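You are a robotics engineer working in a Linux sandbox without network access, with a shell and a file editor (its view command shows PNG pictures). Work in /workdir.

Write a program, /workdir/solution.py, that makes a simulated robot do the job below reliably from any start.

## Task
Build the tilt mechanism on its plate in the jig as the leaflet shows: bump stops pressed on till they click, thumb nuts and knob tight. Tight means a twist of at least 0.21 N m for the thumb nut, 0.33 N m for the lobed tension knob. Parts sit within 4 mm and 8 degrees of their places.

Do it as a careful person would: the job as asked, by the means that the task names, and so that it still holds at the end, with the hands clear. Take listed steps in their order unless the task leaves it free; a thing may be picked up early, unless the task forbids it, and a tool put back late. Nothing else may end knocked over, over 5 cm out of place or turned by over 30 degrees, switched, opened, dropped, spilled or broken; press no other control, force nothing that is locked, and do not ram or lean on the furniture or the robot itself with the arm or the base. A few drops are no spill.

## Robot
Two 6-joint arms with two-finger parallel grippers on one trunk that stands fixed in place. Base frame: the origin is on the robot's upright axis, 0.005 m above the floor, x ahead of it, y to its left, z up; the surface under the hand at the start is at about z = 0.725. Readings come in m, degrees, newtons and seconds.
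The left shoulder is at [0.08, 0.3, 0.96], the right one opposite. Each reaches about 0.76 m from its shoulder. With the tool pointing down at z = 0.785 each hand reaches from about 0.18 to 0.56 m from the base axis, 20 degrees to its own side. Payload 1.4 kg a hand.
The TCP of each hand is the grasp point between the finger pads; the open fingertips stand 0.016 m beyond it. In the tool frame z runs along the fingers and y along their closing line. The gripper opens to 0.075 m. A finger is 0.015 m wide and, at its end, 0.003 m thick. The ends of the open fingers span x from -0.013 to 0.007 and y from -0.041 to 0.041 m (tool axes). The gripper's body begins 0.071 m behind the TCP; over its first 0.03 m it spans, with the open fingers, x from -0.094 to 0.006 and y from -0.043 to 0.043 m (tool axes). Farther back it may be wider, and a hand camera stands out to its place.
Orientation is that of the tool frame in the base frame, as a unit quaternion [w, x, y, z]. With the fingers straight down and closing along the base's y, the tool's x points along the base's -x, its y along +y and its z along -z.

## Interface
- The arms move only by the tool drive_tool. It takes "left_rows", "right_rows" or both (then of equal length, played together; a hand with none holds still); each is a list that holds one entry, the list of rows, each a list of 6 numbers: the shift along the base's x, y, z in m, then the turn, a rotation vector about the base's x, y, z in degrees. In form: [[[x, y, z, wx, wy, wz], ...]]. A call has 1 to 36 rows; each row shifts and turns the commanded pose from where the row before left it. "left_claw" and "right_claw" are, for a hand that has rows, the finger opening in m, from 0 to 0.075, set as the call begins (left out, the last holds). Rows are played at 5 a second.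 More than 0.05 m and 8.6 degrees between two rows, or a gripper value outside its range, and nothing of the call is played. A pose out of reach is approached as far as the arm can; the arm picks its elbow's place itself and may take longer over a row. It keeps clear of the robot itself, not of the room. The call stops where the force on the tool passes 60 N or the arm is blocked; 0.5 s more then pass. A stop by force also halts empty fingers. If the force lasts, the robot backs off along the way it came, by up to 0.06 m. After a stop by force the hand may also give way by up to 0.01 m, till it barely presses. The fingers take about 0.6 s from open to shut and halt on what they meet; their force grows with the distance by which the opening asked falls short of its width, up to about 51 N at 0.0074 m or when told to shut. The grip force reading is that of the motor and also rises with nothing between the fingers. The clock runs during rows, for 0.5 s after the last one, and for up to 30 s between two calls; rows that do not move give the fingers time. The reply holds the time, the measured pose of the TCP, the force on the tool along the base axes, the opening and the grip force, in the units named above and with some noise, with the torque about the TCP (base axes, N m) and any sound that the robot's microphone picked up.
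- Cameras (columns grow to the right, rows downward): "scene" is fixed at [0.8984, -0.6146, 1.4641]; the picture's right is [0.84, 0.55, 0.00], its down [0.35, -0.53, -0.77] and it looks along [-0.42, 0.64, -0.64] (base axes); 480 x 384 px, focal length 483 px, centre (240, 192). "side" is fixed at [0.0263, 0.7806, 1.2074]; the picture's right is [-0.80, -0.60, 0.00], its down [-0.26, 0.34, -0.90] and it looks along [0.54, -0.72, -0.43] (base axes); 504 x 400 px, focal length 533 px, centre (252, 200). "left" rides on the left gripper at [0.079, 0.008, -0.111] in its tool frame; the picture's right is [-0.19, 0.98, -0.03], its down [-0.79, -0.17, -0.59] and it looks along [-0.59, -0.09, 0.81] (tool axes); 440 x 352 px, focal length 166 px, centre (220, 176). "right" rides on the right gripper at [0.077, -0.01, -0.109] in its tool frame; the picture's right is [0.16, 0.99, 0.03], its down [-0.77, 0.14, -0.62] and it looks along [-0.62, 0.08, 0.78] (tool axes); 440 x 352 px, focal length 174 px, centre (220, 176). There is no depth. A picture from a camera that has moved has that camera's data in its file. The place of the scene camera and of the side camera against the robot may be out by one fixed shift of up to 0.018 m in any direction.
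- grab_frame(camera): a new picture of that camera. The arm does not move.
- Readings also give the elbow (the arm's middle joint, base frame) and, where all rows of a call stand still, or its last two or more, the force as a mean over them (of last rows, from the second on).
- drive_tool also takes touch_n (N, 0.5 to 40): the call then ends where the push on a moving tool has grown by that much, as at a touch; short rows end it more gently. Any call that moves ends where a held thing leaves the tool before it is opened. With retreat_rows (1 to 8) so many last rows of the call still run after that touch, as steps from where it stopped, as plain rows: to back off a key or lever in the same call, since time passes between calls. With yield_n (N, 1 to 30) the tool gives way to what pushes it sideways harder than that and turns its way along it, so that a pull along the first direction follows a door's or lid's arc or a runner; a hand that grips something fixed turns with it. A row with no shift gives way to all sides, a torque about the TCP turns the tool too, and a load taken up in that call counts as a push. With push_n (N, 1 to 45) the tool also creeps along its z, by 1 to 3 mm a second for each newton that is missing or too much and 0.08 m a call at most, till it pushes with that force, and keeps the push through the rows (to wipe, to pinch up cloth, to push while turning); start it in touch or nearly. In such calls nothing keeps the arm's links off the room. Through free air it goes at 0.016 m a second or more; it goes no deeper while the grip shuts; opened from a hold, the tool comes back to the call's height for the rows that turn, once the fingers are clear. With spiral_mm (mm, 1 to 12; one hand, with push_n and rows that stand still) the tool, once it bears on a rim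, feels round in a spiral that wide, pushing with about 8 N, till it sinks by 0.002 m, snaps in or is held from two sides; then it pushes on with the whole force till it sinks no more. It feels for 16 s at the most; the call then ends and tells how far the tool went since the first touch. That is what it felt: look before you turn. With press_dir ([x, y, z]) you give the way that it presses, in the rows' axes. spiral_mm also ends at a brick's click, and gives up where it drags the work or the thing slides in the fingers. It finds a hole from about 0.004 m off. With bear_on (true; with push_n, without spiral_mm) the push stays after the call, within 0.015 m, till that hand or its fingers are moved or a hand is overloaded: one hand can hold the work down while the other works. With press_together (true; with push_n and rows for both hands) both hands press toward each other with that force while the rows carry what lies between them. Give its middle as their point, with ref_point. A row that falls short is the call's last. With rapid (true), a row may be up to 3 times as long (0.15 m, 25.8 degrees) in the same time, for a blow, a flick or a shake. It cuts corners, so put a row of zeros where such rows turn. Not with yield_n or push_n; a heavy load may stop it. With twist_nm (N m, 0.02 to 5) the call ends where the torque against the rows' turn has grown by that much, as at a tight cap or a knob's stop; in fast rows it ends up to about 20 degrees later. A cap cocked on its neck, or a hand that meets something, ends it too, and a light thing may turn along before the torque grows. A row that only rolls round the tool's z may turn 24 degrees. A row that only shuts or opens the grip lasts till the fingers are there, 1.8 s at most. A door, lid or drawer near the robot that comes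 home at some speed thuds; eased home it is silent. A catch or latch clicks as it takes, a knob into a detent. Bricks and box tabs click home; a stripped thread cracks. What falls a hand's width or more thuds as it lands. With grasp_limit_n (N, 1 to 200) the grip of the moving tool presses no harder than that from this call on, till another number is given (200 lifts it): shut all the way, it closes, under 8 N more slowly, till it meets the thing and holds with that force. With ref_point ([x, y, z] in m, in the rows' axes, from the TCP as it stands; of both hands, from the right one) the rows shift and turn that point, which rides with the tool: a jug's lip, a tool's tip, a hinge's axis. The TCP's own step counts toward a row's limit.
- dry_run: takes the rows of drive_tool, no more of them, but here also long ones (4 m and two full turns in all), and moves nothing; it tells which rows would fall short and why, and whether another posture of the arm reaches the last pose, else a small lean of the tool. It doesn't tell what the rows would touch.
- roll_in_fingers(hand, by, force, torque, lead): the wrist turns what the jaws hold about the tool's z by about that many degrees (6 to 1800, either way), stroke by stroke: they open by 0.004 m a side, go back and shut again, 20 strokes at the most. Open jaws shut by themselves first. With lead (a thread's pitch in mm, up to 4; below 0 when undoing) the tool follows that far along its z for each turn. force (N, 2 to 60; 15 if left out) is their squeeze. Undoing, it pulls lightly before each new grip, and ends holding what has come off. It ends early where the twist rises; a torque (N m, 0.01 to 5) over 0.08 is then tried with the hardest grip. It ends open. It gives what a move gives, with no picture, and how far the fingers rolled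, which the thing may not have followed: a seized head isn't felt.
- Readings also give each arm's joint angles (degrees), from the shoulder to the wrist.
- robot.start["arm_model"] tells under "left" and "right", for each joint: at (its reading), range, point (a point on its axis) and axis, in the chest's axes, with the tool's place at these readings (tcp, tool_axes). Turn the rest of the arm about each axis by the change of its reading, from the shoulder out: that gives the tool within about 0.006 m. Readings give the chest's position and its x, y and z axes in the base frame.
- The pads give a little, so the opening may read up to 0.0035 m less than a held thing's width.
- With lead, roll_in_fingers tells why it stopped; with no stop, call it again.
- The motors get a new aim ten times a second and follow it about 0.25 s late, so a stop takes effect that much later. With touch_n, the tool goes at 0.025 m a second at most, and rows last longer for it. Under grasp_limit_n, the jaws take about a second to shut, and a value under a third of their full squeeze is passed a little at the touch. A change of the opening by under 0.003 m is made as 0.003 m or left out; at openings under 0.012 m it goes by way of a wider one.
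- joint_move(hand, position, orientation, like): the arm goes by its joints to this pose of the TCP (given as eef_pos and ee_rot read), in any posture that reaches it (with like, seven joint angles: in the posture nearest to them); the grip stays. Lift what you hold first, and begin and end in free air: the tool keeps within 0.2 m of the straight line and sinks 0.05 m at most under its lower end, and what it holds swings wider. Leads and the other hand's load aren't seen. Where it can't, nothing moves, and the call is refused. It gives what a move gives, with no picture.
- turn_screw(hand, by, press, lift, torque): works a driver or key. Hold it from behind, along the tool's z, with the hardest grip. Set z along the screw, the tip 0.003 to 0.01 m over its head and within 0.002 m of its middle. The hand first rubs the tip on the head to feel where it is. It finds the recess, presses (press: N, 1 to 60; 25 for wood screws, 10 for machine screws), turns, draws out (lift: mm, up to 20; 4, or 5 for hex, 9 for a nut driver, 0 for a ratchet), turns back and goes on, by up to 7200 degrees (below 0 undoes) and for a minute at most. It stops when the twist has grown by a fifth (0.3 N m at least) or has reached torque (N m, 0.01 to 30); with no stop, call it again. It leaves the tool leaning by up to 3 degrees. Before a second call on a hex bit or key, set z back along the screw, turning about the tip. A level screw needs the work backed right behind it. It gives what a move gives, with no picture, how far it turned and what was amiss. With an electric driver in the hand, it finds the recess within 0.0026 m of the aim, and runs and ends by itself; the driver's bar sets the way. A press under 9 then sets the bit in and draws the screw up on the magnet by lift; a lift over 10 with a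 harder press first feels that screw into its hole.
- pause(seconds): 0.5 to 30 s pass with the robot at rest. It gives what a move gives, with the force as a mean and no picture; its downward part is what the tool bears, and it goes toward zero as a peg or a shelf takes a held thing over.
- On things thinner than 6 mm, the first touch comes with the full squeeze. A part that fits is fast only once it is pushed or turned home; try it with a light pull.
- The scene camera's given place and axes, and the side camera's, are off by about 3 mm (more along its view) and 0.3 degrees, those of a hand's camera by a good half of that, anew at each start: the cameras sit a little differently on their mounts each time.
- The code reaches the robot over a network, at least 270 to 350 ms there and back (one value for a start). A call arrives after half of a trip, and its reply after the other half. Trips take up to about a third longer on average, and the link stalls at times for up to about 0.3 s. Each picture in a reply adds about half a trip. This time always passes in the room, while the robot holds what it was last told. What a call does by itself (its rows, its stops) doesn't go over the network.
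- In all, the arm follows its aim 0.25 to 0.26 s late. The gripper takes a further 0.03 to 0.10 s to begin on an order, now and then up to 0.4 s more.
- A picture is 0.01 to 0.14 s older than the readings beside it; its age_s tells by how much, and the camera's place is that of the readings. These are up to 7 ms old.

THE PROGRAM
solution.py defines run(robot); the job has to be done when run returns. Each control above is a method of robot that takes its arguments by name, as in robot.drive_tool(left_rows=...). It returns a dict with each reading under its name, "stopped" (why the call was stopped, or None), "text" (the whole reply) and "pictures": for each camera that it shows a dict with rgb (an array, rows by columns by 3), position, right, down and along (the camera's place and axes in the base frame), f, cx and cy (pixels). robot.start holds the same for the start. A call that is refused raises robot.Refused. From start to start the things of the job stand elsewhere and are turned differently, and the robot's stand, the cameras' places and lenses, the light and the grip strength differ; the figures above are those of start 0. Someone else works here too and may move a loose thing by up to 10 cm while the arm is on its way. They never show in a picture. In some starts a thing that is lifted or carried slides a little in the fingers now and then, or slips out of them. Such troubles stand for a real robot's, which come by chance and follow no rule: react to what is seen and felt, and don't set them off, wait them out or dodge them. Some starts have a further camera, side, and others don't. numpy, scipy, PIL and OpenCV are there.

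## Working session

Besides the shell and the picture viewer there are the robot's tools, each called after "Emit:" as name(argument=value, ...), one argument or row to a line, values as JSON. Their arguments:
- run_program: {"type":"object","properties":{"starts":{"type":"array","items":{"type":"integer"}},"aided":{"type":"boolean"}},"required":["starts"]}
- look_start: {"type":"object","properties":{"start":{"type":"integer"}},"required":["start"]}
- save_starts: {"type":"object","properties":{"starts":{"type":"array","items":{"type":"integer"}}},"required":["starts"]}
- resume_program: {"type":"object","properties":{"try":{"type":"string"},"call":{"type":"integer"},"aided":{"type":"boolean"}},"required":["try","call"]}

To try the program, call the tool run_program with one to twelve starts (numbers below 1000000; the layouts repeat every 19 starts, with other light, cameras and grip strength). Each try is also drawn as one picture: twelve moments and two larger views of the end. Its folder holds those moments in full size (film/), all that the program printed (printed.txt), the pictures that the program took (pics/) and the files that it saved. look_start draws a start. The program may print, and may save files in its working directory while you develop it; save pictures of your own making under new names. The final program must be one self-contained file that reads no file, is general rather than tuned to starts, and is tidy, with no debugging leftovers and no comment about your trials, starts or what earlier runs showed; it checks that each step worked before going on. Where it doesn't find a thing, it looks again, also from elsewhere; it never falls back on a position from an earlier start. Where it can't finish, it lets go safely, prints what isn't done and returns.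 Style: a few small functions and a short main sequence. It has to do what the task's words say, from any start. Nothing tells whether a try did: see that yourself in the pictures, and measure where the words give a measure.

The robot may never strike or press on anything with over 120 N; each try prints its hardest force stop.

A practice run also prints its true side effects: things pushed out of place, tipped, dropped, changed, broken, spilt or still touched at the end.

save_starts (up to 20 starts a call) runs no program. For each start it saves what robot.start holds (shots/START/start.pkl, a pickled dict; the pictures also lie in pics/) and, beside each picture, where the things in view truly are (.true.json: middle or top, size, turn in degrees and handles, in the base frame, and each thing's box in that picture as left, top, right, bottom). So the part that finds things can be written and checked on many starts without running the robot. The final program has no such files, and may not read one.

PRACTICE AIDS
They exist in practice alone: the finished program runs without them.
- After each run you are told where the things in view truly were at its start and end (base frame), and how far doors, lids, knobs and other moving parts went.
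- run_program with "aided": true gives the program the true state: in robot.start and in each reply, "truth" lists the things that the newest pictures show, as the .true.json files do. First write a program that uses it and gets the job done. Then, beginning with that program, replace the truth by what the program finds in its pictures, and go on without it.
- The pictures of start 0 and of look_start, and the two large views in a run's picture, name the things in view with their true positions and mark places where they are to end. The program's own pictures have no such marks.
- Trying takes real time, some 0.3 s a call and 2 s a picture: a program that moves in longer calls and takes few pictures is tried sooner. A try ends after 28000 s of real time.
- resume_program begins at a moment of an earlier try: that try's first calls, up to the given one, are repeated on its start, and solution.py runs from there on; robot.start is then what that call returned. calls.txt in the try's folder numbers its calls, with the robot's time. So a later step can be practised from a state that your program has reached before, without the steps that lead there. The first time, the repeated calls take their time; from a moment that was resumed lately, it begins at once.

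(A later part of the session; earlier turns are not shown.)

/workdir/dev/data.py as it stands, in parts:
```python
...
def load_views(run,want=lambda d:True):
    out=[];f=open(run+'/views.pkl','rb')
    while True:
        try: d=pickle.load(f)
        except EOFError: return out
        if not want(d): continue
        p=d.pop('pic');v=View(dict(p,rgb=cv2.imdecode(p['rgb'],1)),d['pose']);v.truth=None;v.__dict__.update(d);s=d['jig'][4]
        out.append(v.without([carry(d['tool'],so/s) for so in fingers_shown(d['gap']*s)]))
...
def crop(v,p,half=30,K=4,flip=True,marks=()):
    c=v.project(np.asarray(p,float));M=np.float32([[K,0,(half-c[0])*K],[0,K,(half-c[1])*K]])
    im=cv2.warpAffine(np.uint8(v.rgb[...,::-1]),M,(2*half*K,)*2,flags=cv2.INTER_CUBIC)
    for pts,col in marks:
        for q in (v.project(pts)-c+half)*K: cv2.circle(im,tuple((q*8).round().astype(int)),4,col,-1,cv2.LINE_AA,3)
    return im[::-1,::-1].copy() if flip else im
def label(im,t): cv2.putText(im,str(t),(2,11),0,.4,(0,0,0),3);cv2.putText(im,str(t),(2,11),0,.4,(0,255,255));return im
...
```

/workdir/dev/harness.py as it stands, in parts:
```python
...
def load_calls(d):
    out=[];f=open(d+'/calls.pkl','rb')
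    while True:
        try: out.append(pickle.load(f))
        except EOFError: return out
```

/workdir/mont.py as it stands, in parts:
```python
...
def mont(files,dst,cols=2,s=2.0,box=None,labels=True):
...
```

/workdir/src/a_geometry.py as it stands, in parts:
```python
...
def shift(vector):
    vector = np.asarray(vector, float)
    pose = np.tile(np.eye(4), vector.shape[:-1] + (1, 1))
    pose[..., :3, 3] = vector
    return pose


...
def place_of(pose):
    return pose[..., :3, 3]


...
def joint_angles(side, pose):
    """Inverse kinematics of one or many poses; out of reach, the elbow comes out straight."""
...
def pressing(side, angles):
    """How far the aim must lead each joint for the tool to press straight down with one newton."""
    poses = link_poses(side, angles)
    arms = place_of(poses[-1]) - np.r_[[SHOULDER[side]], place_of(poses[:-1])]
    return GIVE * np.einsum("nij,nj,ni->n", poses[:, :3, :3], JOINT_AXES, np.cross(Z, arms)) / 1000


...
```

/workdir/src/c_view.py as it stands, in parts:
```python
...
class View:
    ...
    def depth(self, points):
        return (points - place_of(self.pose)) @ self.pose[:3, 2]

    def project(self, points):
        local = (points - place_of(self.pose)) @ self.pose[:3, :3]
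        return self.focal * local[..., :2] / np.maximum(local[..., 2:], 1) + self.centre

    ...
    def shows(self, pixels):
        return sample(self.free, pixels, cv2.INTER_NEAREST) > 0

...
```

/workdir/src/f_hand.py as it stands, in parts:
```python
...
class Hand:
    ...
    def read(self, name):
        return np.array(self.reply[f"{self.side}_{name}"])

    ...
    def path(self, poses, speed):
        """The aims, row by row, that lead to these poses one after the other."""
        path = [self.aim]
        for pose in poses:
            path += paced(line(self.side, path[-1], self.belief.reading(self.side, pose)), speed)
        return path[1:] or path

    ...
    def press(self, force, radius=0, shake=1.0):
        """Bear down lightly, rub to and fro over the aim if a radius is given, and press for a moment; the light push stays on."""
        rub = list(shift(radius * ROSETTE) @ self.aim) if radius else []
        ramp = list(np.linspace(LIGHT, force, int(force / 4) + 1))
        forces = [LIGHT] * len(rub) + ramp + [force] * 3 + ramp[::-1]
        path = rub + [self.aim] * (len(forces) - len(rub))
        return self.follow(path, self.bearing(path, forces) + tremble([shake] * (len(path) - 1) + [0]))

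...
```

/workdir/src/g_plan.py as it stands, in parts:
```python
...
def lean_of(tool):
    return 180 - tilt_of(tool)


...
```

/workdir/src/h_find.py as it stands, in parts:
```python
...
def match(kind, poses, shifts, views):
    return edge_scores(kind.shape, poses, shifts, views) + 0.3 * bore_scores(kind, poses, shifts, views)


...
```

View /workdir/tmp/a.png

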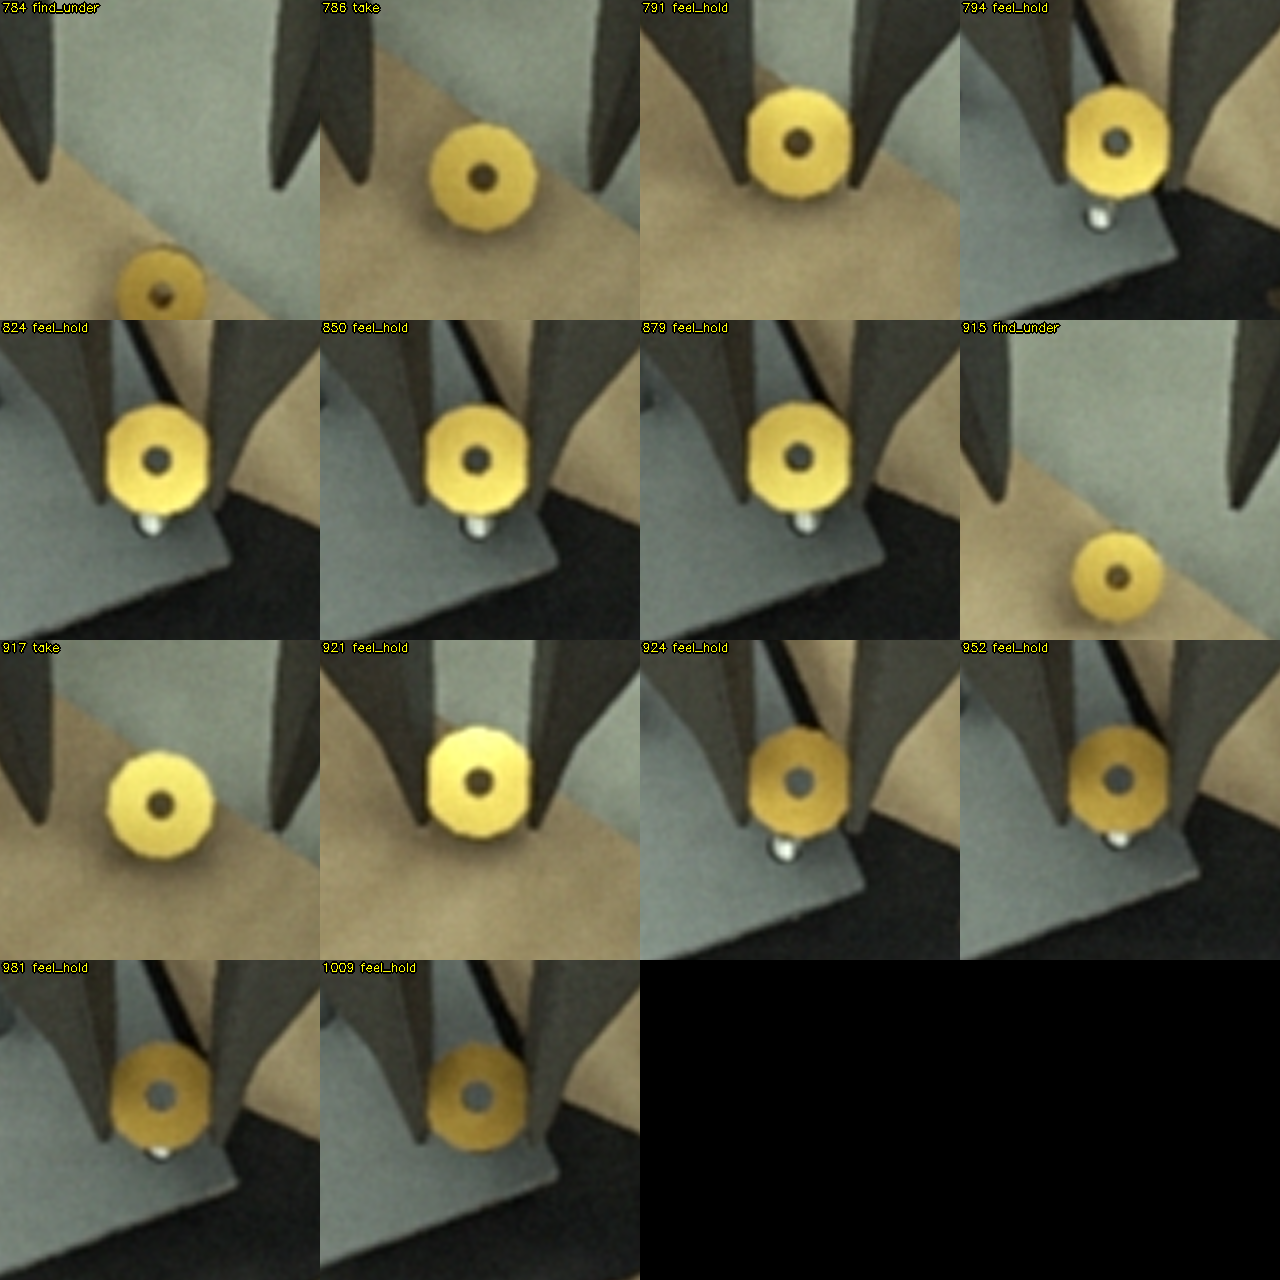

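```bash
cd /workdir && dev/lg 016_start23 1036 1500 | grep -E "plan|locate|found|FAILED|hold moved|FITTED" | cut -c1-160; dev/cr 016_start23 h 36 3 1040-1046 1098-1112 1236-1375
```

```text
1036 2668 ! FAILED start_thread the thumb nut does not go on
1036 2668 ! FAILED insert the thumb nut does not go on
1042 2684 < plan (Way(right c5.0 w22 at[-68 -385 19] lean-20 hd-48 ->[-5 -380 0] t4) False)
1044 2688 < locate (0.57 [-72.3 -379.5 0.1] t1.3)
1044 2688 ! FAILED find_under the thumb nut lies otherwise than thought
1044 2688 ! FAILED take the thumb nut lies otherwise than thought
1097 2771 found knob[175.1 -243.6 16] t2 h46 s0.84
1097 2771 found disc[90.6 -234.7 9.9] t1 h-1 s1.56
1097 2771 found spring[-92.8 204.8 19.5] t1 h1 s0.75
1097 2771 found nut[157.6 -410.6 -5.2] t2 h0 s0.69
1097 2771 < plan (Way(right c2.2 w22 at[158 -411 7] lean-0 hd-96 ->[28 -80 38] t0) True)
1100 2784 < locate (0.51 [157.9 -409.9 -11.8] t0.7)
1107 2797 hold moved [0.1 0 0 0 -0.5 0]
1110 2808 hold moved [0 0 -0.5 0 1.4 0]
1185 3044 FITTED Seat(thumb nut [28 -80 38]) seen 0.50 [0.6 0.4 -0.8 3.2 -3.2 -1.5]
1242 3138 < locate (0.59 [-71.7 -380.3 1] t3.8)
1242 3138 found knob[175.3 -243.7 16.4] t1 h46 s0.83
1242 3138 found disc[90.5 -234.8 10.2] t2 h-1 s1.58
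1242 3138 found spring[-92.6 204.7 20] t1 h6 s0.75
1242 3138 found nut[-72.1 -380.1 7.5] t4 h1 s0.59
1242 3138 < plan (Way(right c4.9 w22 at[-73 -379 20] lean-4 hd-252 ->[-28 -80 38] t0) True)
1244 3145 < locate (0.35 [-70.4 -381.3 1] t4.2)
1249 3154 hold moved [0.5 0 0.1 0 0 0]
1252 3163 hold moved [4.1 0 -3.4 0 0.7 0]
1277 3231 hold moved [2 0 2.4 0 0.3 0]
1303 3303 hold moved [0 0 0.4 0 0.1 0]
1331 3379 hold moved [0.1 -0.1 0.5 0 0 0]
1357 3453 ! FAILED start_thread the thumb nut does not go on
1357 3453 ! FAILED insert the thumb nut does not go on
1363 3468 < plan (Way(right c5.4 w22 at[-69 -386 21] lean-0 hd60 ->[-28 -80 38] t0) True)
1365 3472 < locate (0.75 [-65.3 -389.1 0] t0.8)
1371 3483 hold moved [0.3 0 0.1 0 1 0]
1374 3491 hold moved [0 0.1 0.2 0 0.1 0]
1494 3797 FITTED Seat(thumb nut [-28 -80 38]) seen 0.66 [0.7 -0.7 -2.1 -1.5 -0.5 1.8]
1494 3797 < plan (Way(left c0.8 w22 at[-92 205 20] lean-0 hd24 ->[0 -32 38] t0) True)
1497 3807 < locate (0.67 [-90.4 205.4 0.7] t3.8)
```

View /workdir/tmp/a.png

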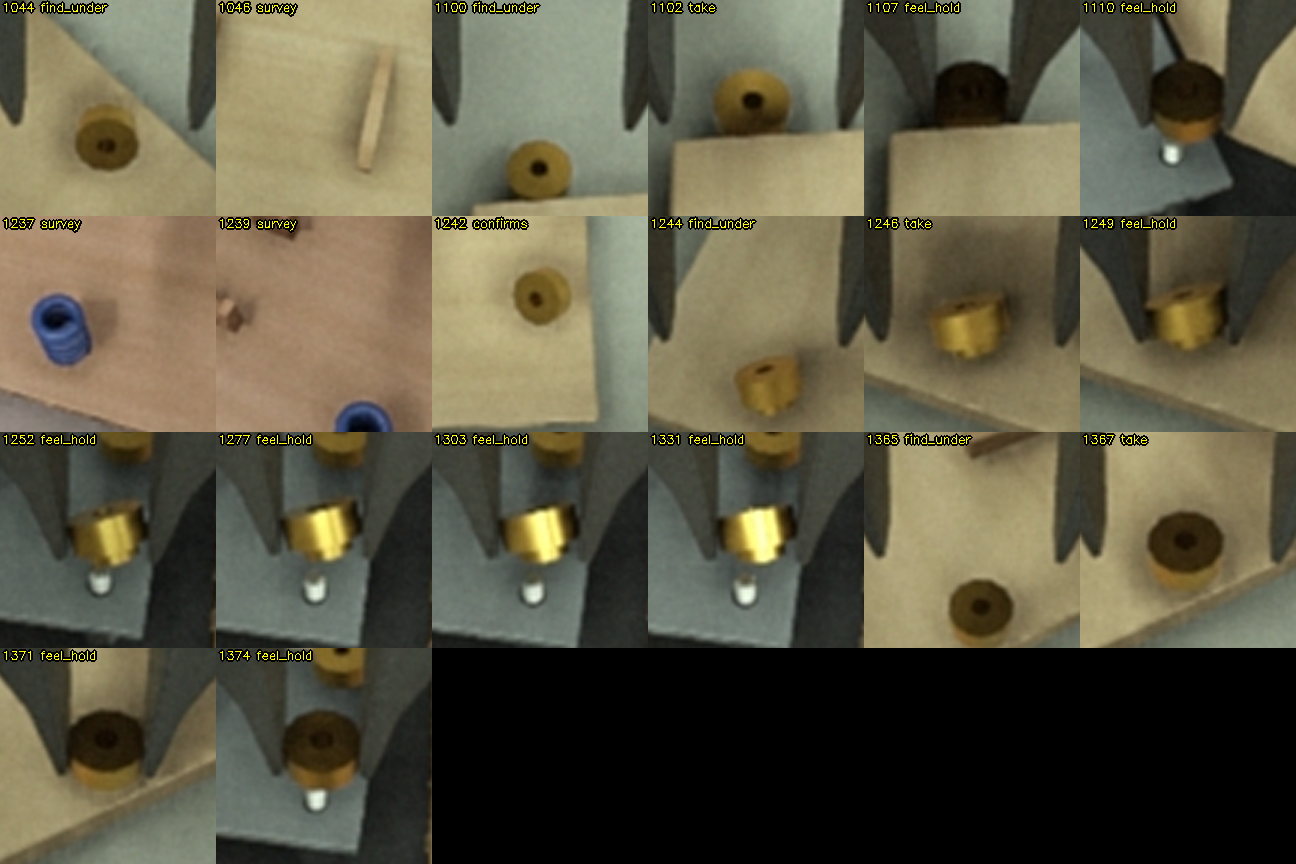

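```bash
cd /workdir && dev/lg 016_start23 224 308 | cut -c1-170
```

```text
 224 473 < locate (0.59 [-73.4 -381.5 0.8] t3.9)
 224 473 < confirms True
 224 473 jig [400.87 -0.7 745.06 -11.46 0.98]
 224 473 found rod[27.1 353.8 18.5] t1 h-0 s0.88
 224 473 found pin[-39.5 296.4 19.9] t0 h-0 s0.62
 224 473 found cover[-16.6 -254.8 27] t0 h-174 s0.72
 224 473 found knob[175 -244 16.4] t1 h46 s0.84
 224 473 found disc[90 -234.9 10] t1 h1 s1.49
 224 473 found spring[139.5 71 19.3] t1 h-2 s0.69
 224 473 found stop[-92.7 -293.2 10.9] t1 h7 s0.77
 224 473 found stop[-17.7 231.3 10.9] t1 h-6 s0.74
 224 473 found nut[-114.1 -174.7 6.4] t2 h-4 s0.81
 224 473 found nut[-90.1 -235.3 6.3] t1 h4 s0.72
 224 473 found nut[156.5 -410.5 -5.8] t1 h1 s0.68
 224 473 found spring[-104.9 78 7.1] t1 h-4 s0.52
 224 473 found bush[-108.7 148.5 10.8] t0 h-2 s0.49
 224 473 found bush[-84.5 197.8 11.1] t2 h118 s0.45
 224 473 found sleeve[22.1 181.3 15] t0 h-1 s0.98
 224 473 found sleeve[-92.9 -35.2 14.9] t0 h3 s0.94
 224 473 found sleeve[114.1 -66.1 15] t0 h8 s0.78
 224 473 found sleeve[154.3 177.2 15.4] t0 h1 s0.68
 224 473 found nut[-73.8 -381.4 7.3] t4 h0 s0.59
 224 473 > fit Seat(bump stop [30 -32 4])
 224 473 > move_part stop[-17.7 231.3 10.9] t1 h-6 s0.74 Seat(bump stop [30 -32 4])
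 224 473 < plan (Way(left c1.0 w16 at[-18 230 19] lean-12 hd-96 ->[30 -32 4] t0) True)
 224 473 > take Way(left c1.0 w16 at[-18 230 19] lean-12 hd-96 ->[30 -32 4] t0) stop[-17.7 231.3 10.9] t1 h-6 s0.74
 225 476 r cross 6r [-42 -453.2 189.7] err [1.8 1.9 -3.9 0.1 0.3 0.3] F [1 1 -1] gap 76.4 
 226 482 l glide 27r [-18 230.1 58.5] err [-0.1 0.4 -0.7 -0.1 -0.2 0.2] F [4 -2 -2] gap 39.8 
 227 482 look 61 [-1.16 0.3 0.05 -0.02 0.01 0.06]
 227 482 < locate (0.65 [-18 231.6 -0.1] t1.2)
 228 486 l glide 10r [-17.8 229.8 24.7] err [0.4 -0.4 -0.6 0.1 0.2 0] F [0 0 -1] gap 39.8 
 229 486 look 43 [-0.49 -0.18 0.25 -0.03 -0.01 -0.01]
 230 488 l glide 7r [-16.9 229.7 20.8] err [1.4 -0.5 1.6 0.1 0 -0.2] F [0 0 1] gap 39.8 
 231 491 l glide 7r [-18.5 229.9 20.2] err [-0.3 -0.3 1 -0.1 -0.1 0] F [0 0 0] gap 39.8 
 232 493 l go 5r [-18.4 230 20.2] err [-0.2 -0.2 1 -0.1 -0.1 0] F [0 0 1] gap 12.3 
 233 493 look 50 [0.14 -0.5 0.27 -0.04 -0.02 -0.14]
 233 493 hold moved [0.7 -0.1 0.2 0 0 0]
 234 496 l glide 11r [-16.8 229.5 45.3] err [1.6 0 -0.2 0.1 -0.1 0] F [2 1 -1] gap 12.3 part [-16.5 231.8 24.9] t1.1 
 234 496 > insert Way(left c1.0 w16 at[-18 230 19] lean-12 hd-96 ->[30 -32 4] t0) Seat(bump stop [30 -32 4])
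 234 496 > slide_on left Seat(bump stop [30 -32 4]) [30 -32 4] t0.0
 235 504 l glide 35r [34.6 -28.6 48.9] err [3.3 1 2.6 0 -0.1 0] F [0 -1 1] gap 14.9 part [33.3 -31 28.6] t0.1 
 236 504 look 123 [0.69 0.8 -0.23 0.1 0.09 0.07]
 236 504 hold moved [0.5 0.1 0.1 0.1 1.9 0]
 237 507 l glide 7r [28.7 -29.3 34.7] err [-2.6 0.5 -3.7 0.1 0.2 0.1] F [3 -3 0] gap 14.9 part [27.3 -31.5 14.4] t0.3 
 238 510 l glide 7r [32.2 -30 39.8] err [0.9 -0.3 1.5 0 -0.2 -0.1] F [0 0 0] gap 14.9 part [31 -32.3 19.5] t0.2 
 239 512 l glide 7r [30.3 -29.8 37.2] err [-1 0 -1.2 0.2 0.3 0] F [2 0 -1] gap 14.9 part [28.9 -31.9 16.8] t0.4 
 240 514 l land 8r [32.2 -29.2 34.7] err [0.9 0.6 1.9 -0.3 -0.1 0.2] F [-3 2 -0] gap 14.9 part [31 -31.5 14.4] t0.4 
 241 517 l press6/0 7r [31 -28.9 25.5] err [-0.2 1 -7.3 0.1 0.1 0.3] F [2 -1 0] gap 14.9 part [29.7 -31.1 5.2] t0.1 
 241 517 > push_down left Seat(bump stop [30 -32 4]) [30 -32 4] t0.0 [31.3 -29.8 24.3] t168.8
 241 517 > lower left [30 -32 4] t0.0 [31.3 -29.8 24.3] t168.8 -1.50
 242 519 l land 6r [31.7 -30.3 25.2] err [0.4 -0.5 2.4 -0.5 -0.1 0.1] F [-4 2 1] gap 14.9 part [30.4 -32.7 4.9] t0.5 
 243 521 l press10/0 9r [30.9 -30.4 24.7] err [-0.4 -0.6 1.8 -0.3 0 0.2] F [-4 3 3] gap 14.9 part [29.6 -32.7 4.4] t0.3 
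 243 521 < push_down True
 244 524 l press15/0 11r [30.6 -30.3 24.5] err [-0.6 -0.5 1.7 -0.9 0.4 0.2] F [-7 6 3] gap 14.9 part [29.2 -32.9 4.2] t0.9 
 245 528 l press22/0 15r [30.8 -30.2 25] err [-0.5 -0.3 2.2 -1 0.3 0.2] F [-2 2 2] gap 14.9 part [29.4 -32.8 4.7] t1.0 
 245 528 > let_go left 16
 246 529 l go 1r [31.3 -30 25.6] err [0.5 0.2 1.6 -0.4 -0.3 0.2] F [0 0 0] gap 14.6 
 247 531 l go 3r [31.1 -30.4 25.4] err [0.3 -0.1 1.4 -0.4 -0.3 0.2] F [2 -1 1] gap 23.6 
 248 534 l land 9r [31.2 -28 49.2] err [0.4 2.2 -0.8 0 0 0.1] F [-10 6 1] gap 23.6 
 249 535 l go 1r [29 -28.3 58.7] err [-1.8 1.9 -6.3 0.2 0.4 0.1] F [0 0 -1] gap 40.1 
 249 535 > click_home left Seat(bump stop [30 -32 4])
 250 538 l glide 7r [31.2 -28.8 65.3] err [-0.6 0.2 -0.8 -0.1 0.1 0.1] F [1 -2 -1] gap 0.0 
 251 538 look 137 [0.19 0.18 -0.23 0.1 0.14 0.05]
 252 541 l glide 9r [33.4 -29.2 47] err [1.6 -0.2 1.8 -0.2 -0.2 0] F [-1 0 0] gap 0.0 
 253 543 l glide 7r [30.9 -27.7 44.3] err [-0.9 1.4 -0.8 0.1 0.2 0] F [-1 1 -1] gap 0.0 
 254 545 l glide 7r [31.9 -29.1 45.1] err [0.1 -0.1 -0.1 0.1 -0.2 -0.1] F [3 -2 0] gap 0.0 
 255 547 l go 6r [32.8 -29.9 43.5] err [1 -0.8 5.4 0 -0.4 0] F [3 -1 2] gap 0.0 
 256 552 l press35/0 21r [32.5 -30 42.8] err [0.7 -0.9 4.7 -1 -0.1 0.2] F [7 -4 3] gap 0.0 
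 257 559 l press45/0 27r [32 -29.6 42.5] err [0.2 -0.5 4.3 -0.8 0 0.1] F [-10 6 6] gap 0.0 
 258 566 l press53/0 31r [33.8 -29.8 42.9] err [1.9 -0.7 4.7 -0.4 0.1 0.1] F [9 -4 2] gap 0.0 
 259 568 l go 6r [30.4 -30.3 77.1] err [-1.4 -1.3 -4 -0.3 0.7 0] F [-1 1 -2] gap 0.0 
 260 570 l glide 7r [31.9 -28.9 66.6] err [0.1 0.1 0.5 -0.1 -0.2 0.1] F [4 -3 -0] gap 0.0 
 261 570 look 142 [0.09 -0.15 -0.11 0.07 0.13 0.02]
 262 573 l glide 9r [33.7 -28.7 47] err [1.9 0.3 1.9 -0.1 -0.1 0.1] F [9 -7 -1] gap 0.0 
 263 576 l glide 7r [31.8 -30.1 46.1] err [0 -1 1 -0.1 0 0.2] F [10 -7 -2] gap 0.0 
 264 578 l glide 7r [30.9 -28.6 44.1] err [-0.9 0.4 -1 0.1 0.1 0] F [9 -6 -1] gap 0.0 
 265 580 l go 6r [31.5 -29 43.2] err [-0.3 0 5.1 -0.1 0 0.1] F [0 1 1] gap 0.0 
 266 585 l press35/0 21r [30.8 -29.2 42.8] err [-1 -0.2 4.7 -0.6 0.5 0] F [-6 5 3] gap 0.0 
 267 592 l press45/0 27r [30.7 -29.1 42.5] err [-1.1 -0.1 4.4 -0.8 0.3 0.3] F [-2 2 3] gap 0.0 
 268 598 l press53/0 31r [31.1 -29.1 42.8] err [-0.8 0 4.6 -1.1 0.4 0.4] F [-2 1 4] gap 0.0 
 269 601 l go 6r [31.7 -30.3 78.3] err [-0.1 -1.3 -2.8 -0.6 0.3 0.1] F [11 -7 -2] gap 0.0 
 270 603 l glide 7r [30.5 -28 63] err [-1.3 1 -3.1 0.2 0.2 0] F [3 -2 -1] gap 0.0 
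 271 603 look 129 [0.05 -0.36 -0.43 0.09 0.1 0.02]
 272 606 l glide 9r [33.3 -30.1 47.8] err [1.5 -1.1 2.7 -0.1 -0.3 0] F [-1 0 0] gap 0.0 
 273 608 l glide 7r [31.8 -28.6 45.1] err [0 0.4 -0.1 -0.1 0 0.1] F [2 -1 0] gap 0.0 
 274 610 l go 6r [32.8 -29.8 43.2] err [1 -0.8 5.1 -0.3 -0.3 0] F [-1 0 2] gap 0.0 
 275 616 l press35/0 21r [32.4 -28.8 42.8] err [0.6 0.2 4.7 -0.1 -0.1 0.2] F [-10 6 2] gap 0.0 
 276 622 l press45/0 27r [33.1 -28.2 42.5] err [1.3 0.9 4.3 -0.7 -0.2 0.1] F [7 -4 2] gap 0.0 
 277 629 l press53/0 31r [32.3 -28.9 42.4] err [0.4 0.1 4.1 -0.6 0.1 0.4] F [-1 2 3] gap 0.0 
 278 631 l go 6r [31 -29 78.4] err [-0.8 0 -2.8 -0.2 0.6 0.1] F [11 -8 -1] gap 0.0 
 278 631 ! FAILED click_home the bump stop does not click
 278 631 ! FAILED insert the bump stop does not click
 278 631 < move_part True
 278 631 > move_part stop[29.5 -32.6 15.2] t1 h150 s0.65 Seat(bump stop [30 -32 4])
 278 631 < plan (Way(right c0.9 w16 at[29 -33 24] lean-0 hd0 ->[30 -32 4] t0) True)
 278 631 > take Way(right c0.9 w16 at[29 -33 24] lean-0 hd0 ->[30 -32 4] t0) stop[29.5 -32.6 15.2] t1 h150 s0.65
 279 636 l cross 17r [-217.3 400.8 192.1] err [1 -2.7 -1.4 -0.2 0 -0.1] F [4 2 1] gap 0.0 
 280 641 r glide 22r [30.2 -33.5 63.7] err [0.7 -0.9 0 -0.2 0 -0.3] F [-3 -1 0] gap 24.0 
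 281 641 look 144 [-0.08 -0.55 0.17 -0.03 0 -0.07]
 281 641 < locate (0.28 [37.2 -42.4 4] t0.6)
 281 641 ! FAILED find_under the bump stop lies otherwise than thought
 281 641 ! FAILED take the bump stop lies otherwise than thought
 281 641 < move_part True
 281 641 > move_part stop[37.1 -42.3 14.5] t1 h150 s0.28 Seat(bump stop [30 -32 4])
 281 641 < plan (Way(right c1.7 w16 at[37 -42 23] lean-0 hd-36 ->[30 -32 4] t0) True)
 281 641 > take Way(right c1.7 w16 at[37 -42 23] lean-0 hd-36 ->[30 -32 4] t0) stop[37.1 -42.3 14.5] t1 h150 s0.28
 282 645 r glide 13r [35.9 -41.3 60.7] err [-1.2 1 -2.3 -0.1 0.3 0.4] F [-6 -2 1] gap 24.0 
 283 645 look 148 [-0.83 0.27 0.17 -0.08 0.01 0.09]
 283 645 < locate (0.69 [30 -32.8 4.3] t1.1)
 283 645 ! FAILED find_under the bump stop lies otherwise than thought
 283 645 ! FAILED take the bump stop lies otherwise than thought
 283 645 < move_part True
 283 645 > move_part stop[30.2 -32.8 14.8] t1 h150 s0.69 Seat(bump stop [30 -32 4])
 283 645 < plan (Way(right c1.0 w16 at[30 -33 23] lean-0 hd48 ->[30 -32 4] t0) True)
 283 645 > take Way(right c1.0 w16 at[30 -33 23] lean-0 hd48 ->[30 -32 4] t0) stop[30.2 -32.8 14.8] t1 h150 s0.69
 284 647 r cross 1r [36 -42.2 64] err [-0.3 -0.6 -3.2 -0.3 0.5 0.2] F [-1 0 -1] gap 24.0 
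 285 653 r glide 25r [31.7 -35 61.1] err [1.4 -2.3 -2.1 -0.1 -0.1 -0.1] F [10 7 -1] gap 28.1 
 286 653 look 157 [0.29 -0.55 0 -0.05 0.19 0.1]
 286 653 < locate (0.65 [29.9 -32 4.5] t2.4)
 287 657 r glide 10r [30.2 -30.4 31] err [0 1.3 1.7 0.1 -0.2 0] F [1 1 0] gap 28.1 
 288 657 look 143 [-0.06 -0.02 0.23 -0.03 0 -0.05]
 289 660 r glide 7r [30.8 -30.5 25] err [0.8 1.4 1.8 0.3 -0.1 -0.2] F [2 0 0] gap 28.1 
 290 662 r glide 7r [29.6 -31.4 23] err [-0.5 0.6 -0.2 0.1 0.2 -0.2] F [1 0 -0] gap 28.1 
 291 664 r go 5r [30 -31.8 23.1] err [-0.1 0.1 -0.1 0 0 -0.1] F [1 0 0] gap 14.9 
 292 664 look 121 [-0.13 -0.23 -0.01 -0.05 -0.03 0.06]
 292 664 hold moved [-0.6 0 -0.1 0.1 -0.3 0]
 293 667 r glide 11r [29.8 -30.7 48.3] err [-0.1 1.3 0.1 0.2 -0.2 -0.1] F [-1 0 0] gap 14.9 part [29.8 -30.7 30] t2.5 
 293 667 > insert Way(right c1.0 w16 at[30 -33 23] lean-0 hd48 ->[30 -32 4] t0) Seat(bump stop [30 -32 4])
 293 667 > slide_on right Seat(bump stop [30 -32 4]) [30 -32 4] t0.0
 294 673 r glide 23r [29.3 -32.4 44.3] err [0.1 -0.3 0.1 -0.2 0.1 0.2] F [-2 -2 -1] gap 14.9 part [30.1 -32.4 26.1] t0.3 
 295 673 look 139 [-0.46 -0.27 0.19 -0.04 0.03 0.02]
 295 673 hold moved [-0.1 0 -0.2 -0.1 -0.2 0]
 296 676 r glide 7r [29.5 -31.1 37] err [0.4 0.9 1 0.2 -0.1 0.1] F [6 3 -0] gap 14.9 part [30.4 -31 19] t0.2 
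 297 678 r glide 7r [29.3 -32.2 36.3] err [0.1 -0.1 0.3 0 -0.1 0] F [3 1 -0] gap 14.9 part [30.2 -32.1 18.3] t0.1 
 298 680 r land 8r [29.9 -32.9 31] err [0.8 -0.9 0.5 0.1 -0.1 -0.1] F [8 6 -2] gap 14.9 part [30.8 -32.8 13] t0.2 
 299 683 r press6/0 7r [28.6 -33.1 23.2] err [-0.6 -1.1 -7.3 -0.1 0.1 -0.1] F [-6 -4 0] gap 14.9 part [29.4 -33.1 5.2] t0.2 
 299 683 > push_down right Seat(bump stop [30 -32 4]) [30 -32 4] t0.0 [29.2 -32 22] t177.5
 299 683 > lower right [30 -32 4] t0.0 [29.2 -32 22] t177.5 -1.50
 300 685 r land 6r [29.6 -31.6 23.2] err [0.4 0.5 2.6 0.1 0.1 0] F [1 0 2] gap 14.9 part [30.4 -31.5 5.1] t0.2 
 301 687 r press10/0 9r [28.8 -31.2 22.6] err [-0.4 0.8 2.1 0.2 0 0] F [1 1 3] gap 14.9 part [29.7 -31.1 4.6] t0.2 
 301 687 < push_down True
 302 690 r press15/0 11r [28.7 -31.5 22.6] err [-0.5 0.5 2.1 0.2 0.1 -0.3] F [-2 -1 1] gap 14.9 part [29.5 -31.4 4.6] t0.3 
 303 694 r press22/0 15r [29.2 -31.1 21.5] err [-0.1 0.8 1 0.4 -0.2 -0.1] F [5 2 1] gap 14.9 part [30.1 -31 3.5] t0.4 heard: snap
 303 694 > let_go right 16
 304 695 r go 1r [29.3 -31.4 21.9] err [0.2 -0.3 1.4 0.1 0.1 0] F [-4 -1 1] gap 14.9 
 305 697 r go 3r [29.5 -31.7 21.6] err [0.3 -0.5 1.1 0 0.1 -0.1] F [0 0 0] gap 24.0 
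 306 700 r land 9r [29.6 -30.8 45.8] err [0.4 0.4 -0.7 -0.1 0.1 0] F [1 2 -0] gap 24.0 
 307 701 r go 1r [27.5 -32.6 56.3] err [-1.6 -1.5 -5.2 -0.5 0.4 0] F [0 1 -1] gap 40.1 
 308 701 look 139 [-0.25 0.03 -0.08 -0.06 0.06 0.01]
 308 701 < move_part True
 308 701 FITTED Seat(bump stop [30 -32 4]) seen 0.24 [-0.5 -0.2 -0.2 0.6 5.4 -0.4]
 308 701 > fit Seat(bump stop [-30 -32 4])
 308 701 > move_part stop[-92.7 -293.2 10.9] t1 h7 s0.77 Seat(bump stop [-30 -32 4])
 308 701 < plan (Way(right c0.7 w16 at[-93 -292 19] lean-8 hd-264 ->[-30 -32 4] t0) True)
 308 701 > take Way(right c0.7 w16 at[-93 -292 19] lean-8 hd-264 ->[-30 -32 4] t0) stop[-92.7 -293.2 10.9] t1 h7 s0.77
```

```bash
cd /workdir && cat dev/harness.py && cat > tmp/ck.py <<'E'
import sys,re;sys.path[:0]=['dev','src']
from data import *
for r in sorted(glob.glob('runs/01[4-9]_*')+glob.glob('runs/02*')):
    if len(sys.argv)>1 and sys.argv[1] not in r: continue
    C=load_calls(r) if 1 else None
    L=open(r+'/log.txt').read().split('\n');o=[];n0=None
    for l in L:
        m=re.match(r'\s*(\d+)\s+\d+\s+([lr]) press(15|22|35|45|53|10)/0',l)
        if m and ('snap' in l or m[3]=='53'):
            n=int(m[1]);side={'l':'left','r':'right'}[m[2]]
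            c=[c for c in C if c['n']==n][0] if isinstance(C[0],dict) and 'n' in C[0] else None
            rep=c['reply'];w,x,y,z=rep[side+'_ee_rot'];T=shift(1e3*np.array(rep[side+'_eef_pos']));T[:3,:3]=Rotation.from_quat([x,y,z,w]).as_matrix()
            q=joint_angles(side,T)
            print(r[5:],n,side[0],'F',m[3],'CLICK' if 'snap' in l else '-----','lean %.0f'%lean_of(T),q.round(),'lead/50N',(50*pressing(side,q)).round())
E
python3 tmp/ck.py 2>&1 | tail -70
```

```text
"dev only: logging wrapper round the robot"
import pickle,time,numpy as np,cv2,os
np.set_printoptions(precision=2,suppress=True,linewidth=200)
def say(*a): print(*[round(float(x),2) if isinstance(x,(float,np.floating)) else x for x in a],file=open('log.txt','a'))
class Logged:
    def __init__(s,robot,n=0):
        s._r=robot;s.start=robot.start;s.Refused=robot.Refused;s.n=n;s.t=robot.start['t'];s.truth=robot.start.get('truth');s.last=robot.start
        s.f=open('calls.pkl','ab');pickle.dump(('start',{},{k:v for k,v in robot.start.items() if k!='pictures'}),s.f)
    def __getattr__(s,name):
        if name.startswith('_'): raise AttributeError(name)
        def f(**k):
            r=getattr(s._r,name)(**k);s.n+=1;s.t=r.get('t',s.t);s.truth=r.get('truth',s.truth);s.last=r
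            pickle.dump((name,k,{a:b for a,b in r.items() if a!='pictures'}),s.f);s.f.flush()
            return r
        return f
def load_calls(d):
    out=[];f=open(d+'/calls.pkl','rb')
    while True:
        try: out.append(pickle.load(f))
        except EOFError: return out
Traceback (most recent call last):
  File "/workdir/tmp/ck.py", line 12, in <module>
    rep=c['reply'];w,x,y,z=rep[side+'_ee_rot'];T=shift(1e3*np.array(rep[side+'_eef_pos']));T[:3,:3]=Rotation.from_quat([x,y,z,w]).as_matrix()
        ~^^^^^^^^^
TypeError: 'NoneType' object is not subscriptable
```

```bash
cd /workdir && cat > dev/ck.py <<'E'
"ck.py GLOB: postures and forces at which stops clicked"
import sys,re;sys.path[:0]=['/workdir/dev']
from data import *
for r in sorted(glob.glob('/workdir/runs/'+sys.argv[1])):
    C=load_calls(r)
    for l in open(r+'/log.txt').read().split('\n'):
        m=re.match(r'\s*(\d+)\s+\d+\s+([lr]) press([\d.]+)/0',l)
        if m and ('snap' in l or float(m[3])>50):
            n=int(m[1]);side={'l':'left','r':'right'}[m[2]]
            rep=C[n][2];w,x,y,z=rep[side+'_ee_rot'];T=shift(1e3*np.array(rep[side+'_eef_pos']));T[:3,:3]=Rotation.from_quat([x,y,z,w]).as_matrix()
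            q=joint_angles(side,T)
            print(r[14:],n,side[0],'F',m[3],'CLICK' if 'snap' in l else '-----','lean %.0f'%lean_of(T),q.round(),'lead/50N',(50*pressing(side,q)).round())
E
python3 dev/ck.py '01[56]_*' 2>&1 | tail -70
```

```text
015_start1 542 l F 53 ----- lean 5 [-49.  73.  35.  68.  -4. -43.] lead/50N [ 0. 17.  8. -5. -5. -0.]
015_start1 550 l F 53 ----- lean 5 [-49.  73.  36.  68.  -4. -43.] lead/50N [ 0. 17.  8. -5. -5. -0.]
015_start1 558 l F 53 ----- lean 5 [-49.  73.  35.  68.  -4. -43.] lead/50N [ 0. 17.  8. -5. -5. -0.]
015_start12 312 r F 35 CLICK lean 5 [37. 59. 62. 54.  1. 30.] lead/50N [ 0. 16.  8. -5.  5. -0.]
015_start12 357 l F 53 ----- lean 3 [-52.  52.  76.  54.  -2.  95.] lead/50N [ 0. 16.  8. -1. 13.  0.]
015_start12 365 l F 53 CLICK lean 3 [-52.  52.  76.  54.  -2.  95.] lead/50N [ 0. 16.  8. -1. 13.  0.]
015_start13 304 r F 10 CLICK lean 0 [34. 59. 67. 54.  0. 44.] lead/50N [ 0. 15.  7. -8.  8.  0.]
015_start13 326 r F 10 CLICK lean 3 [ 48.  43.  97.  40.  -3. -88.] lead/50N [ 0. 14.  7. -0. -9.  0.]
015_start2 230 r F 15 CLICK lean 0 [34. 59. 63. 58.  0. 15.] lead/50N [  0.  15.   7. -12.   3.   0.]
015_start2 256 l F 22 CLICK lean 6 [-58.  50.  80.  46.  -5.  99.] lead/50N [ 0. 16.  9.  6. 15. -1.]
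015_start5 240 r F 45 CLICK lean 2 [34. 61. 58. 59. -1. 33.] lead/50N [ 0. 16.  8. -8.  7. -0.]
015_start5 268 l F 22 CLICK lean 5 [-55.  52.  78.  47.  -4.  87.] lead/50N [ 0. 16.  8.  3. 14. -1.]
015_start9 387 l F 6 CLICK lean 2 [-50.  51.  79.  51.  -0.  90.] lead/50N [ 0. 15.  8. -2. 12.  0.]
016_start19 353 r F 45 CLICK lean 2 [33. 62. 57. 61. -2. 15.] lead/50N [  0.  16.   7. -11.   5.  -0.]
016_start19 386 l F 53 ----- lean 14 [-60.  52.  78.  46. -13.  94.] lead/50N [ 0. 16.  9.  5. 21. -1.]
016_start19 394 l F 53 ----- lean 14 [-60.  52.  78.  46. -13.  94.] lead/50N [ 0. 16.  9.  5. 21. -1.]
016_start19 402 l F 53 ----- lean 14 [-60.  52.  78.  46. -13.  94.] lead/50N [ 0. 16.  9.  5. 21. -1.]
016_start19 434 r F 53 ----- lean 11 [ 50.  43.  96.  43.  10. -86.] lead/50N [  0.  14.   7.  -3. -19.  -0.]
016_start19 442 r F 53 ----- lean 10 [ 50.  43.  96.  42.  10. -86.] lead/50N [  0.  14.   7.  -2. -19.  -0.]
016_start19 450 r F 53 ----- lean 10 [ 50.  43.  96.  43.  10. -86.] lead/50N [  0.  14.   7.  -3. -19.  -0.]
016_start19 482 l F 45 CLICK lean 4 [-56.  52.  75.  49.  -1.  92.] lead/50N [ 0. 17.  9.  5. 12. -1.]
016_start22 285 l F 6 CLICK lean 3 [-40.  70.  45.  63.  -0. -45.] lead/50N [ 0. 17.  8. -5. -8.  0.]
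016_start22 308 r F 6 CLICK lean 2 [ 48.  44.  96.  39.   0. -85.] lead/50N [  0.  14.   7.   1. -12.   0.]
016_start23 258 l F 53 ----- lean 11 [-34.  65.  53.  63.  11. -82.] lead/50N [  0.  17.   9.  -2. -20.   0.]
016_start23 268 l F 53 ----- lean 11 [-34.  64.  55.  62.  11. -82.] lead/50N [  0.  17.   9.  -2. -20.   0.]
016_start23 277 l F 53 ----- lean 11 [-34.  64.  55.  61.  11. -82.] lead/50N [  0.  17.   9.  -1. -20.   0.]
016_start23 303 r F 22 CLICK lean 4 [33. 56. 71. 50.  1. 42.] lead/50N [ 0. 16.  8. -5.  7. -0.]
016_start23 338 r F 53 ----- lean 8 [ 52.  47.  86.  49.   8. -71.] lead/50N [  0.  14.   7.  -5. -17.   0.]
016_start23 347 r F 53 ----- lean 8 [ 52.  47.  86.  49.   8. -71.] lead/50N [  0.  14.   7.  -5. -17.   0.]
016_start23 355 r F 53 ----- lean 8 [ 52.  47.  86.  48.   8. -71.] lead/50N [  0.  14.   7.  -5. -17.   0.]
016_start23 385 r F 35 CLICK lean 3 [ 49.  44.  89.  45.   3. -71.] lead/50N [  0.  14.   8.  -2. -13.   0.]
016_start25 245 l F 10 CLICK lean 9 [-36.  64.  56.  59.   8. -79.] lead/50N [  0.  17.   9.  -1. -18.   1.]
016_start25 269 l F 10 CLICK lean 3 [-55.  48.  85.  45.  -2.  97.] lead/50N [ 0. 16.  9.  4. 13. -0.]
016_start26 291 r F 6 CLICK lean 3 [35. 59. 68. 51.  1. 40.] lead/50N [ 0. 16.  8. -6.  6. -0.]
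016_start26 312 r F 6 CLICK lean 4 [ 51.  47.  92.  40.   3. -71.] lead/50N [  0.  14.   7.  -2. -14.   0.]
016_start27 252 r F 6 CLICK lean 2 [31. 57. 69. 57.  1. 54.] lead/50N [ 0. 15.  7. -9.  9.  0.]
016_start27 284 l F 22 CLICK lean 3 [-54.  46.  87.  43.   0.  99.] lead/50N [ 0. 15.  9.  5. 11. -1.]
016_start29 315 r F 6 CLICK lean 3 [35. 62. 60. 56.  0. 29.] lead/50N [ 0. 16.  8. -7.  6. -0.]
016_start29 340 l F 6 CLICK lean 3 [-51.  55.  72.  53.   3.  75.] lead/50N [ 0. 16.  8. -4.  9.  0.]
016_start30 230 l F 6 CLICK lean 5 [-39.  68.  47.  60.  -1. -50.] lead/50N [ 0. 17.  9. -2. -8.  1.]
016_start30 255 l F 22 CLICK lean 3 [-54.  52.  80.  46.   0.  97.] lead/50N [ 0. 16.  9.  5. 11. -1.]
016_start32 324 r F 6 CLICK lean 1 [33. 56. 72. 52.  1. 50.] lead/50N [ 0. 15.  7. -7.  8.  0.]
016_start32 356 r F 10 CLICK lean 1 [ 49.  45.  94.  41.   1. -71.] lead/50N [  0.  14.   7.  -3. -12.   0.]
016_start37 255 r F 45 CLICK lean 4 [31. 61. 57. 67. -1. 33.] lead/50N [  0.  15.   7. -15.   7.   0.]
016_start37 284 l F 35 CLICK lean 3 [-56.  48.  79.  50.  -1.  93.] lead/50N [ 0. 16.  9.  4. 12. -1.]
```

```bash
cd /workdir && grep -n -E "knob|jig \[|> survey" runs/016_start32/log.txt | sed -E 's/ +/ /g' | cut -c1-140 | head -70
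```

```text
1: 0 0 > survey 
14: 66 136 jig [540.78 -91.02 741.01 0.9 0.97]
18: 66 136 found knob[ 274.3 -271.5 4.7] t178 h-141 s0.95
36: 66 136 > survey 
49: 130 267 jig [541.43 -92.42 740.45 0.77 0.97]
53: 130 267 found knob[ 273.8 -271.3 4.8] t178 h-142 s0.97
227: 246 502 > survey 
228: 300 583 > confirms knob[-66.2 115. 24.9] t89 h-89 s0.38
231: 302 616 > confirms knob[63.2 56.5 26.3] t90 h-102 s0.36
234: 304 619 > confirms knob[-53.1 -3. 25.9] t88 h-11 s0.35
237: 306 622 > confirms knob[82.4 92.6 26.2] t89 h11 s0.33
240: 308 624 jig [396.49 -5.59 738.32 -10.4 0.97]
471: 430 912 > survey 
472: 484 995 > confirms knob[ 21.8 -89.2 26.1] t89 h170 s0.38
475: 486 1026 > confirms knob[ -76.6 -106.1 25.4] t93 h-103 s0.36
478: 489 1029 > confirms knob[67.6 38.6 24.5] t93 h122 s0.36
481: 492 1034 > confirms knob[ 68.8 392.2 20.1] t91 h2 s0.34
484: 494 1037 jig [396. -5.88 737.72 -10.44 0.97]
499: 494 1037 > survey 
500: 547 1125 > confirms knob[67.2 38.7 25.3] t90 h123 s0.43
503: 549 1155 > confirms knob[ 20.7 -88.6 25.8] t90 h165 s0.36
506: 552 1164 > confirms knob[ 65.2 387.1 20.9] t91 h-2 s0.36
509: 554 1169 jig [396.15 -5.81 737.73 -10.4 0.97]
1543:1303 3094 > fit Seat(tension knob [ 0. -32. 86.])
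1544:1303 3094 > survey 
1545:1356 3174 > confirms knob[62.8 83. 26.3] t88 h4 s0.47
1548:1358 3185 > confirms knob[-67.5 115.9 26. ] t88 h-89 s0.40
1551:1360 3188 > confirms knob[ 72.1 -89.1 25.5] t90 h-152 s0.39
1554:1362 3191 > confirms knob[ 67.9 365.1 21.9] t90 h40 s0.38
1557:1364 3195 jig [395.71 -6.2 737.54 -10.48 0.97]
1558:1364 3195 > survey 
1559:1417 3274 > confirms knob[ -51.1 -102.2 25.8] t88 h-126 s0.38
1562:1420 3290 > confirms knob[68.7 83.9 25.2] t91 h-11 s0.36
1565:1423 3295 > confirms knob[ 74.2 387.5 21.9] t89 h10 s0.33
1568:1425 3298 jig [395.75 -5.99 737.44 -10.44 0.97]
1569:1425 3298 > survey 
1570:1478 3378 > confirms knob[ 66. 386.9 20.9] t91 h-1 s0.38
1573:1481 3392 > confirms knob[63.3 78.1 24.7] t90 h-48 s0.35
1576:1483 3395 > confirms knob[ -41.5 -105.7 26.3] t91 h-101 s0.35
1579:1486 3400 > confirms knob[ -73.2 -106.7 25.7] t90 h-133 s0.33
1582:1489 3408 jig [396.02 -6.02 737.36 -10.43 0.97]
1583:1489 3408 > survey 
1584:1542 3488 > confirms knob[62.6 83.1 26.1] t88 h3 s0.46
1587:1544 3499 > confirms knob[-76.7 106. 25.6] t90 h139 s0.33
1590:1546 3502 jig [396.08 -5.93 737.25 -10.43 0.97]
1591:1546 3502 > survey 
1592:1599 3582 > confirms knob[68.5 84. 25.1] t91 h-12 s0.40
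1595:1602 3597 > confirms knob[ 66.6 387. 20. ] t93 h-3 s0.39
1598:1604 3600 jig [396.04 -5.7 737.22 -10.39 0.97]
1599:1604 3600 ! FAILED fit a tension knob could not be fitted
1612:a_geometry.Failed: a tension knob could not be fitted
```

View /workdir/runs/016_start32/film.png

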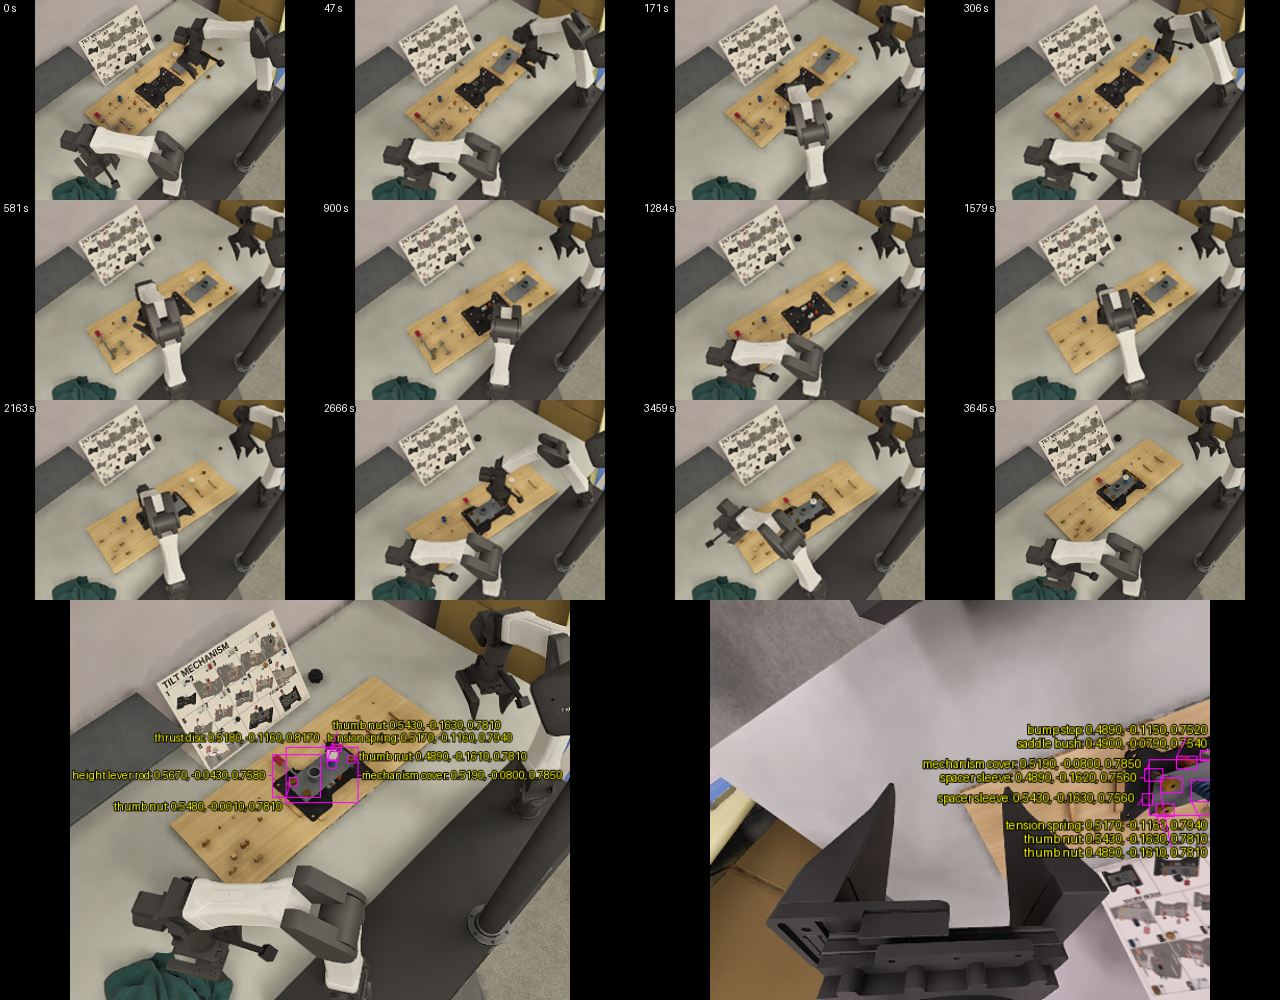

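```bash
cd /workdir && cat > tmp/lf.py <<'E'
import sys;sys.path[:0]=['dev','src']
from data import *
V=load_views('runs/016_start32',lambda d:d['n']<60)
P=np.array([274,-271,5.]);ims=[]
good=sorted([v for v in V if v.depth(P)>50 and v.shows(v.project(P))],key=lambda v:norm(place_of(v.pose)-P))[:6]
def seg(a,b,n=30): return np.linspace(a,b,n)
for v in good:
    marks=[(seg([207,-245,-12],[207,-100,-12]),(0,255,0)),(seg([207,-245,-12],[300,-245,-12],10),(0,0,255))]
    ims.append(label(crop(v,P-[30,-20,0],60,4,flip=False,marks=marks),'%d %s'%(v.n,place_of(v.pose).round())))
mont(ims,'tmp/a.png',3,1)
E
python3 tmp/lf.py
```

```text
(no output)
```

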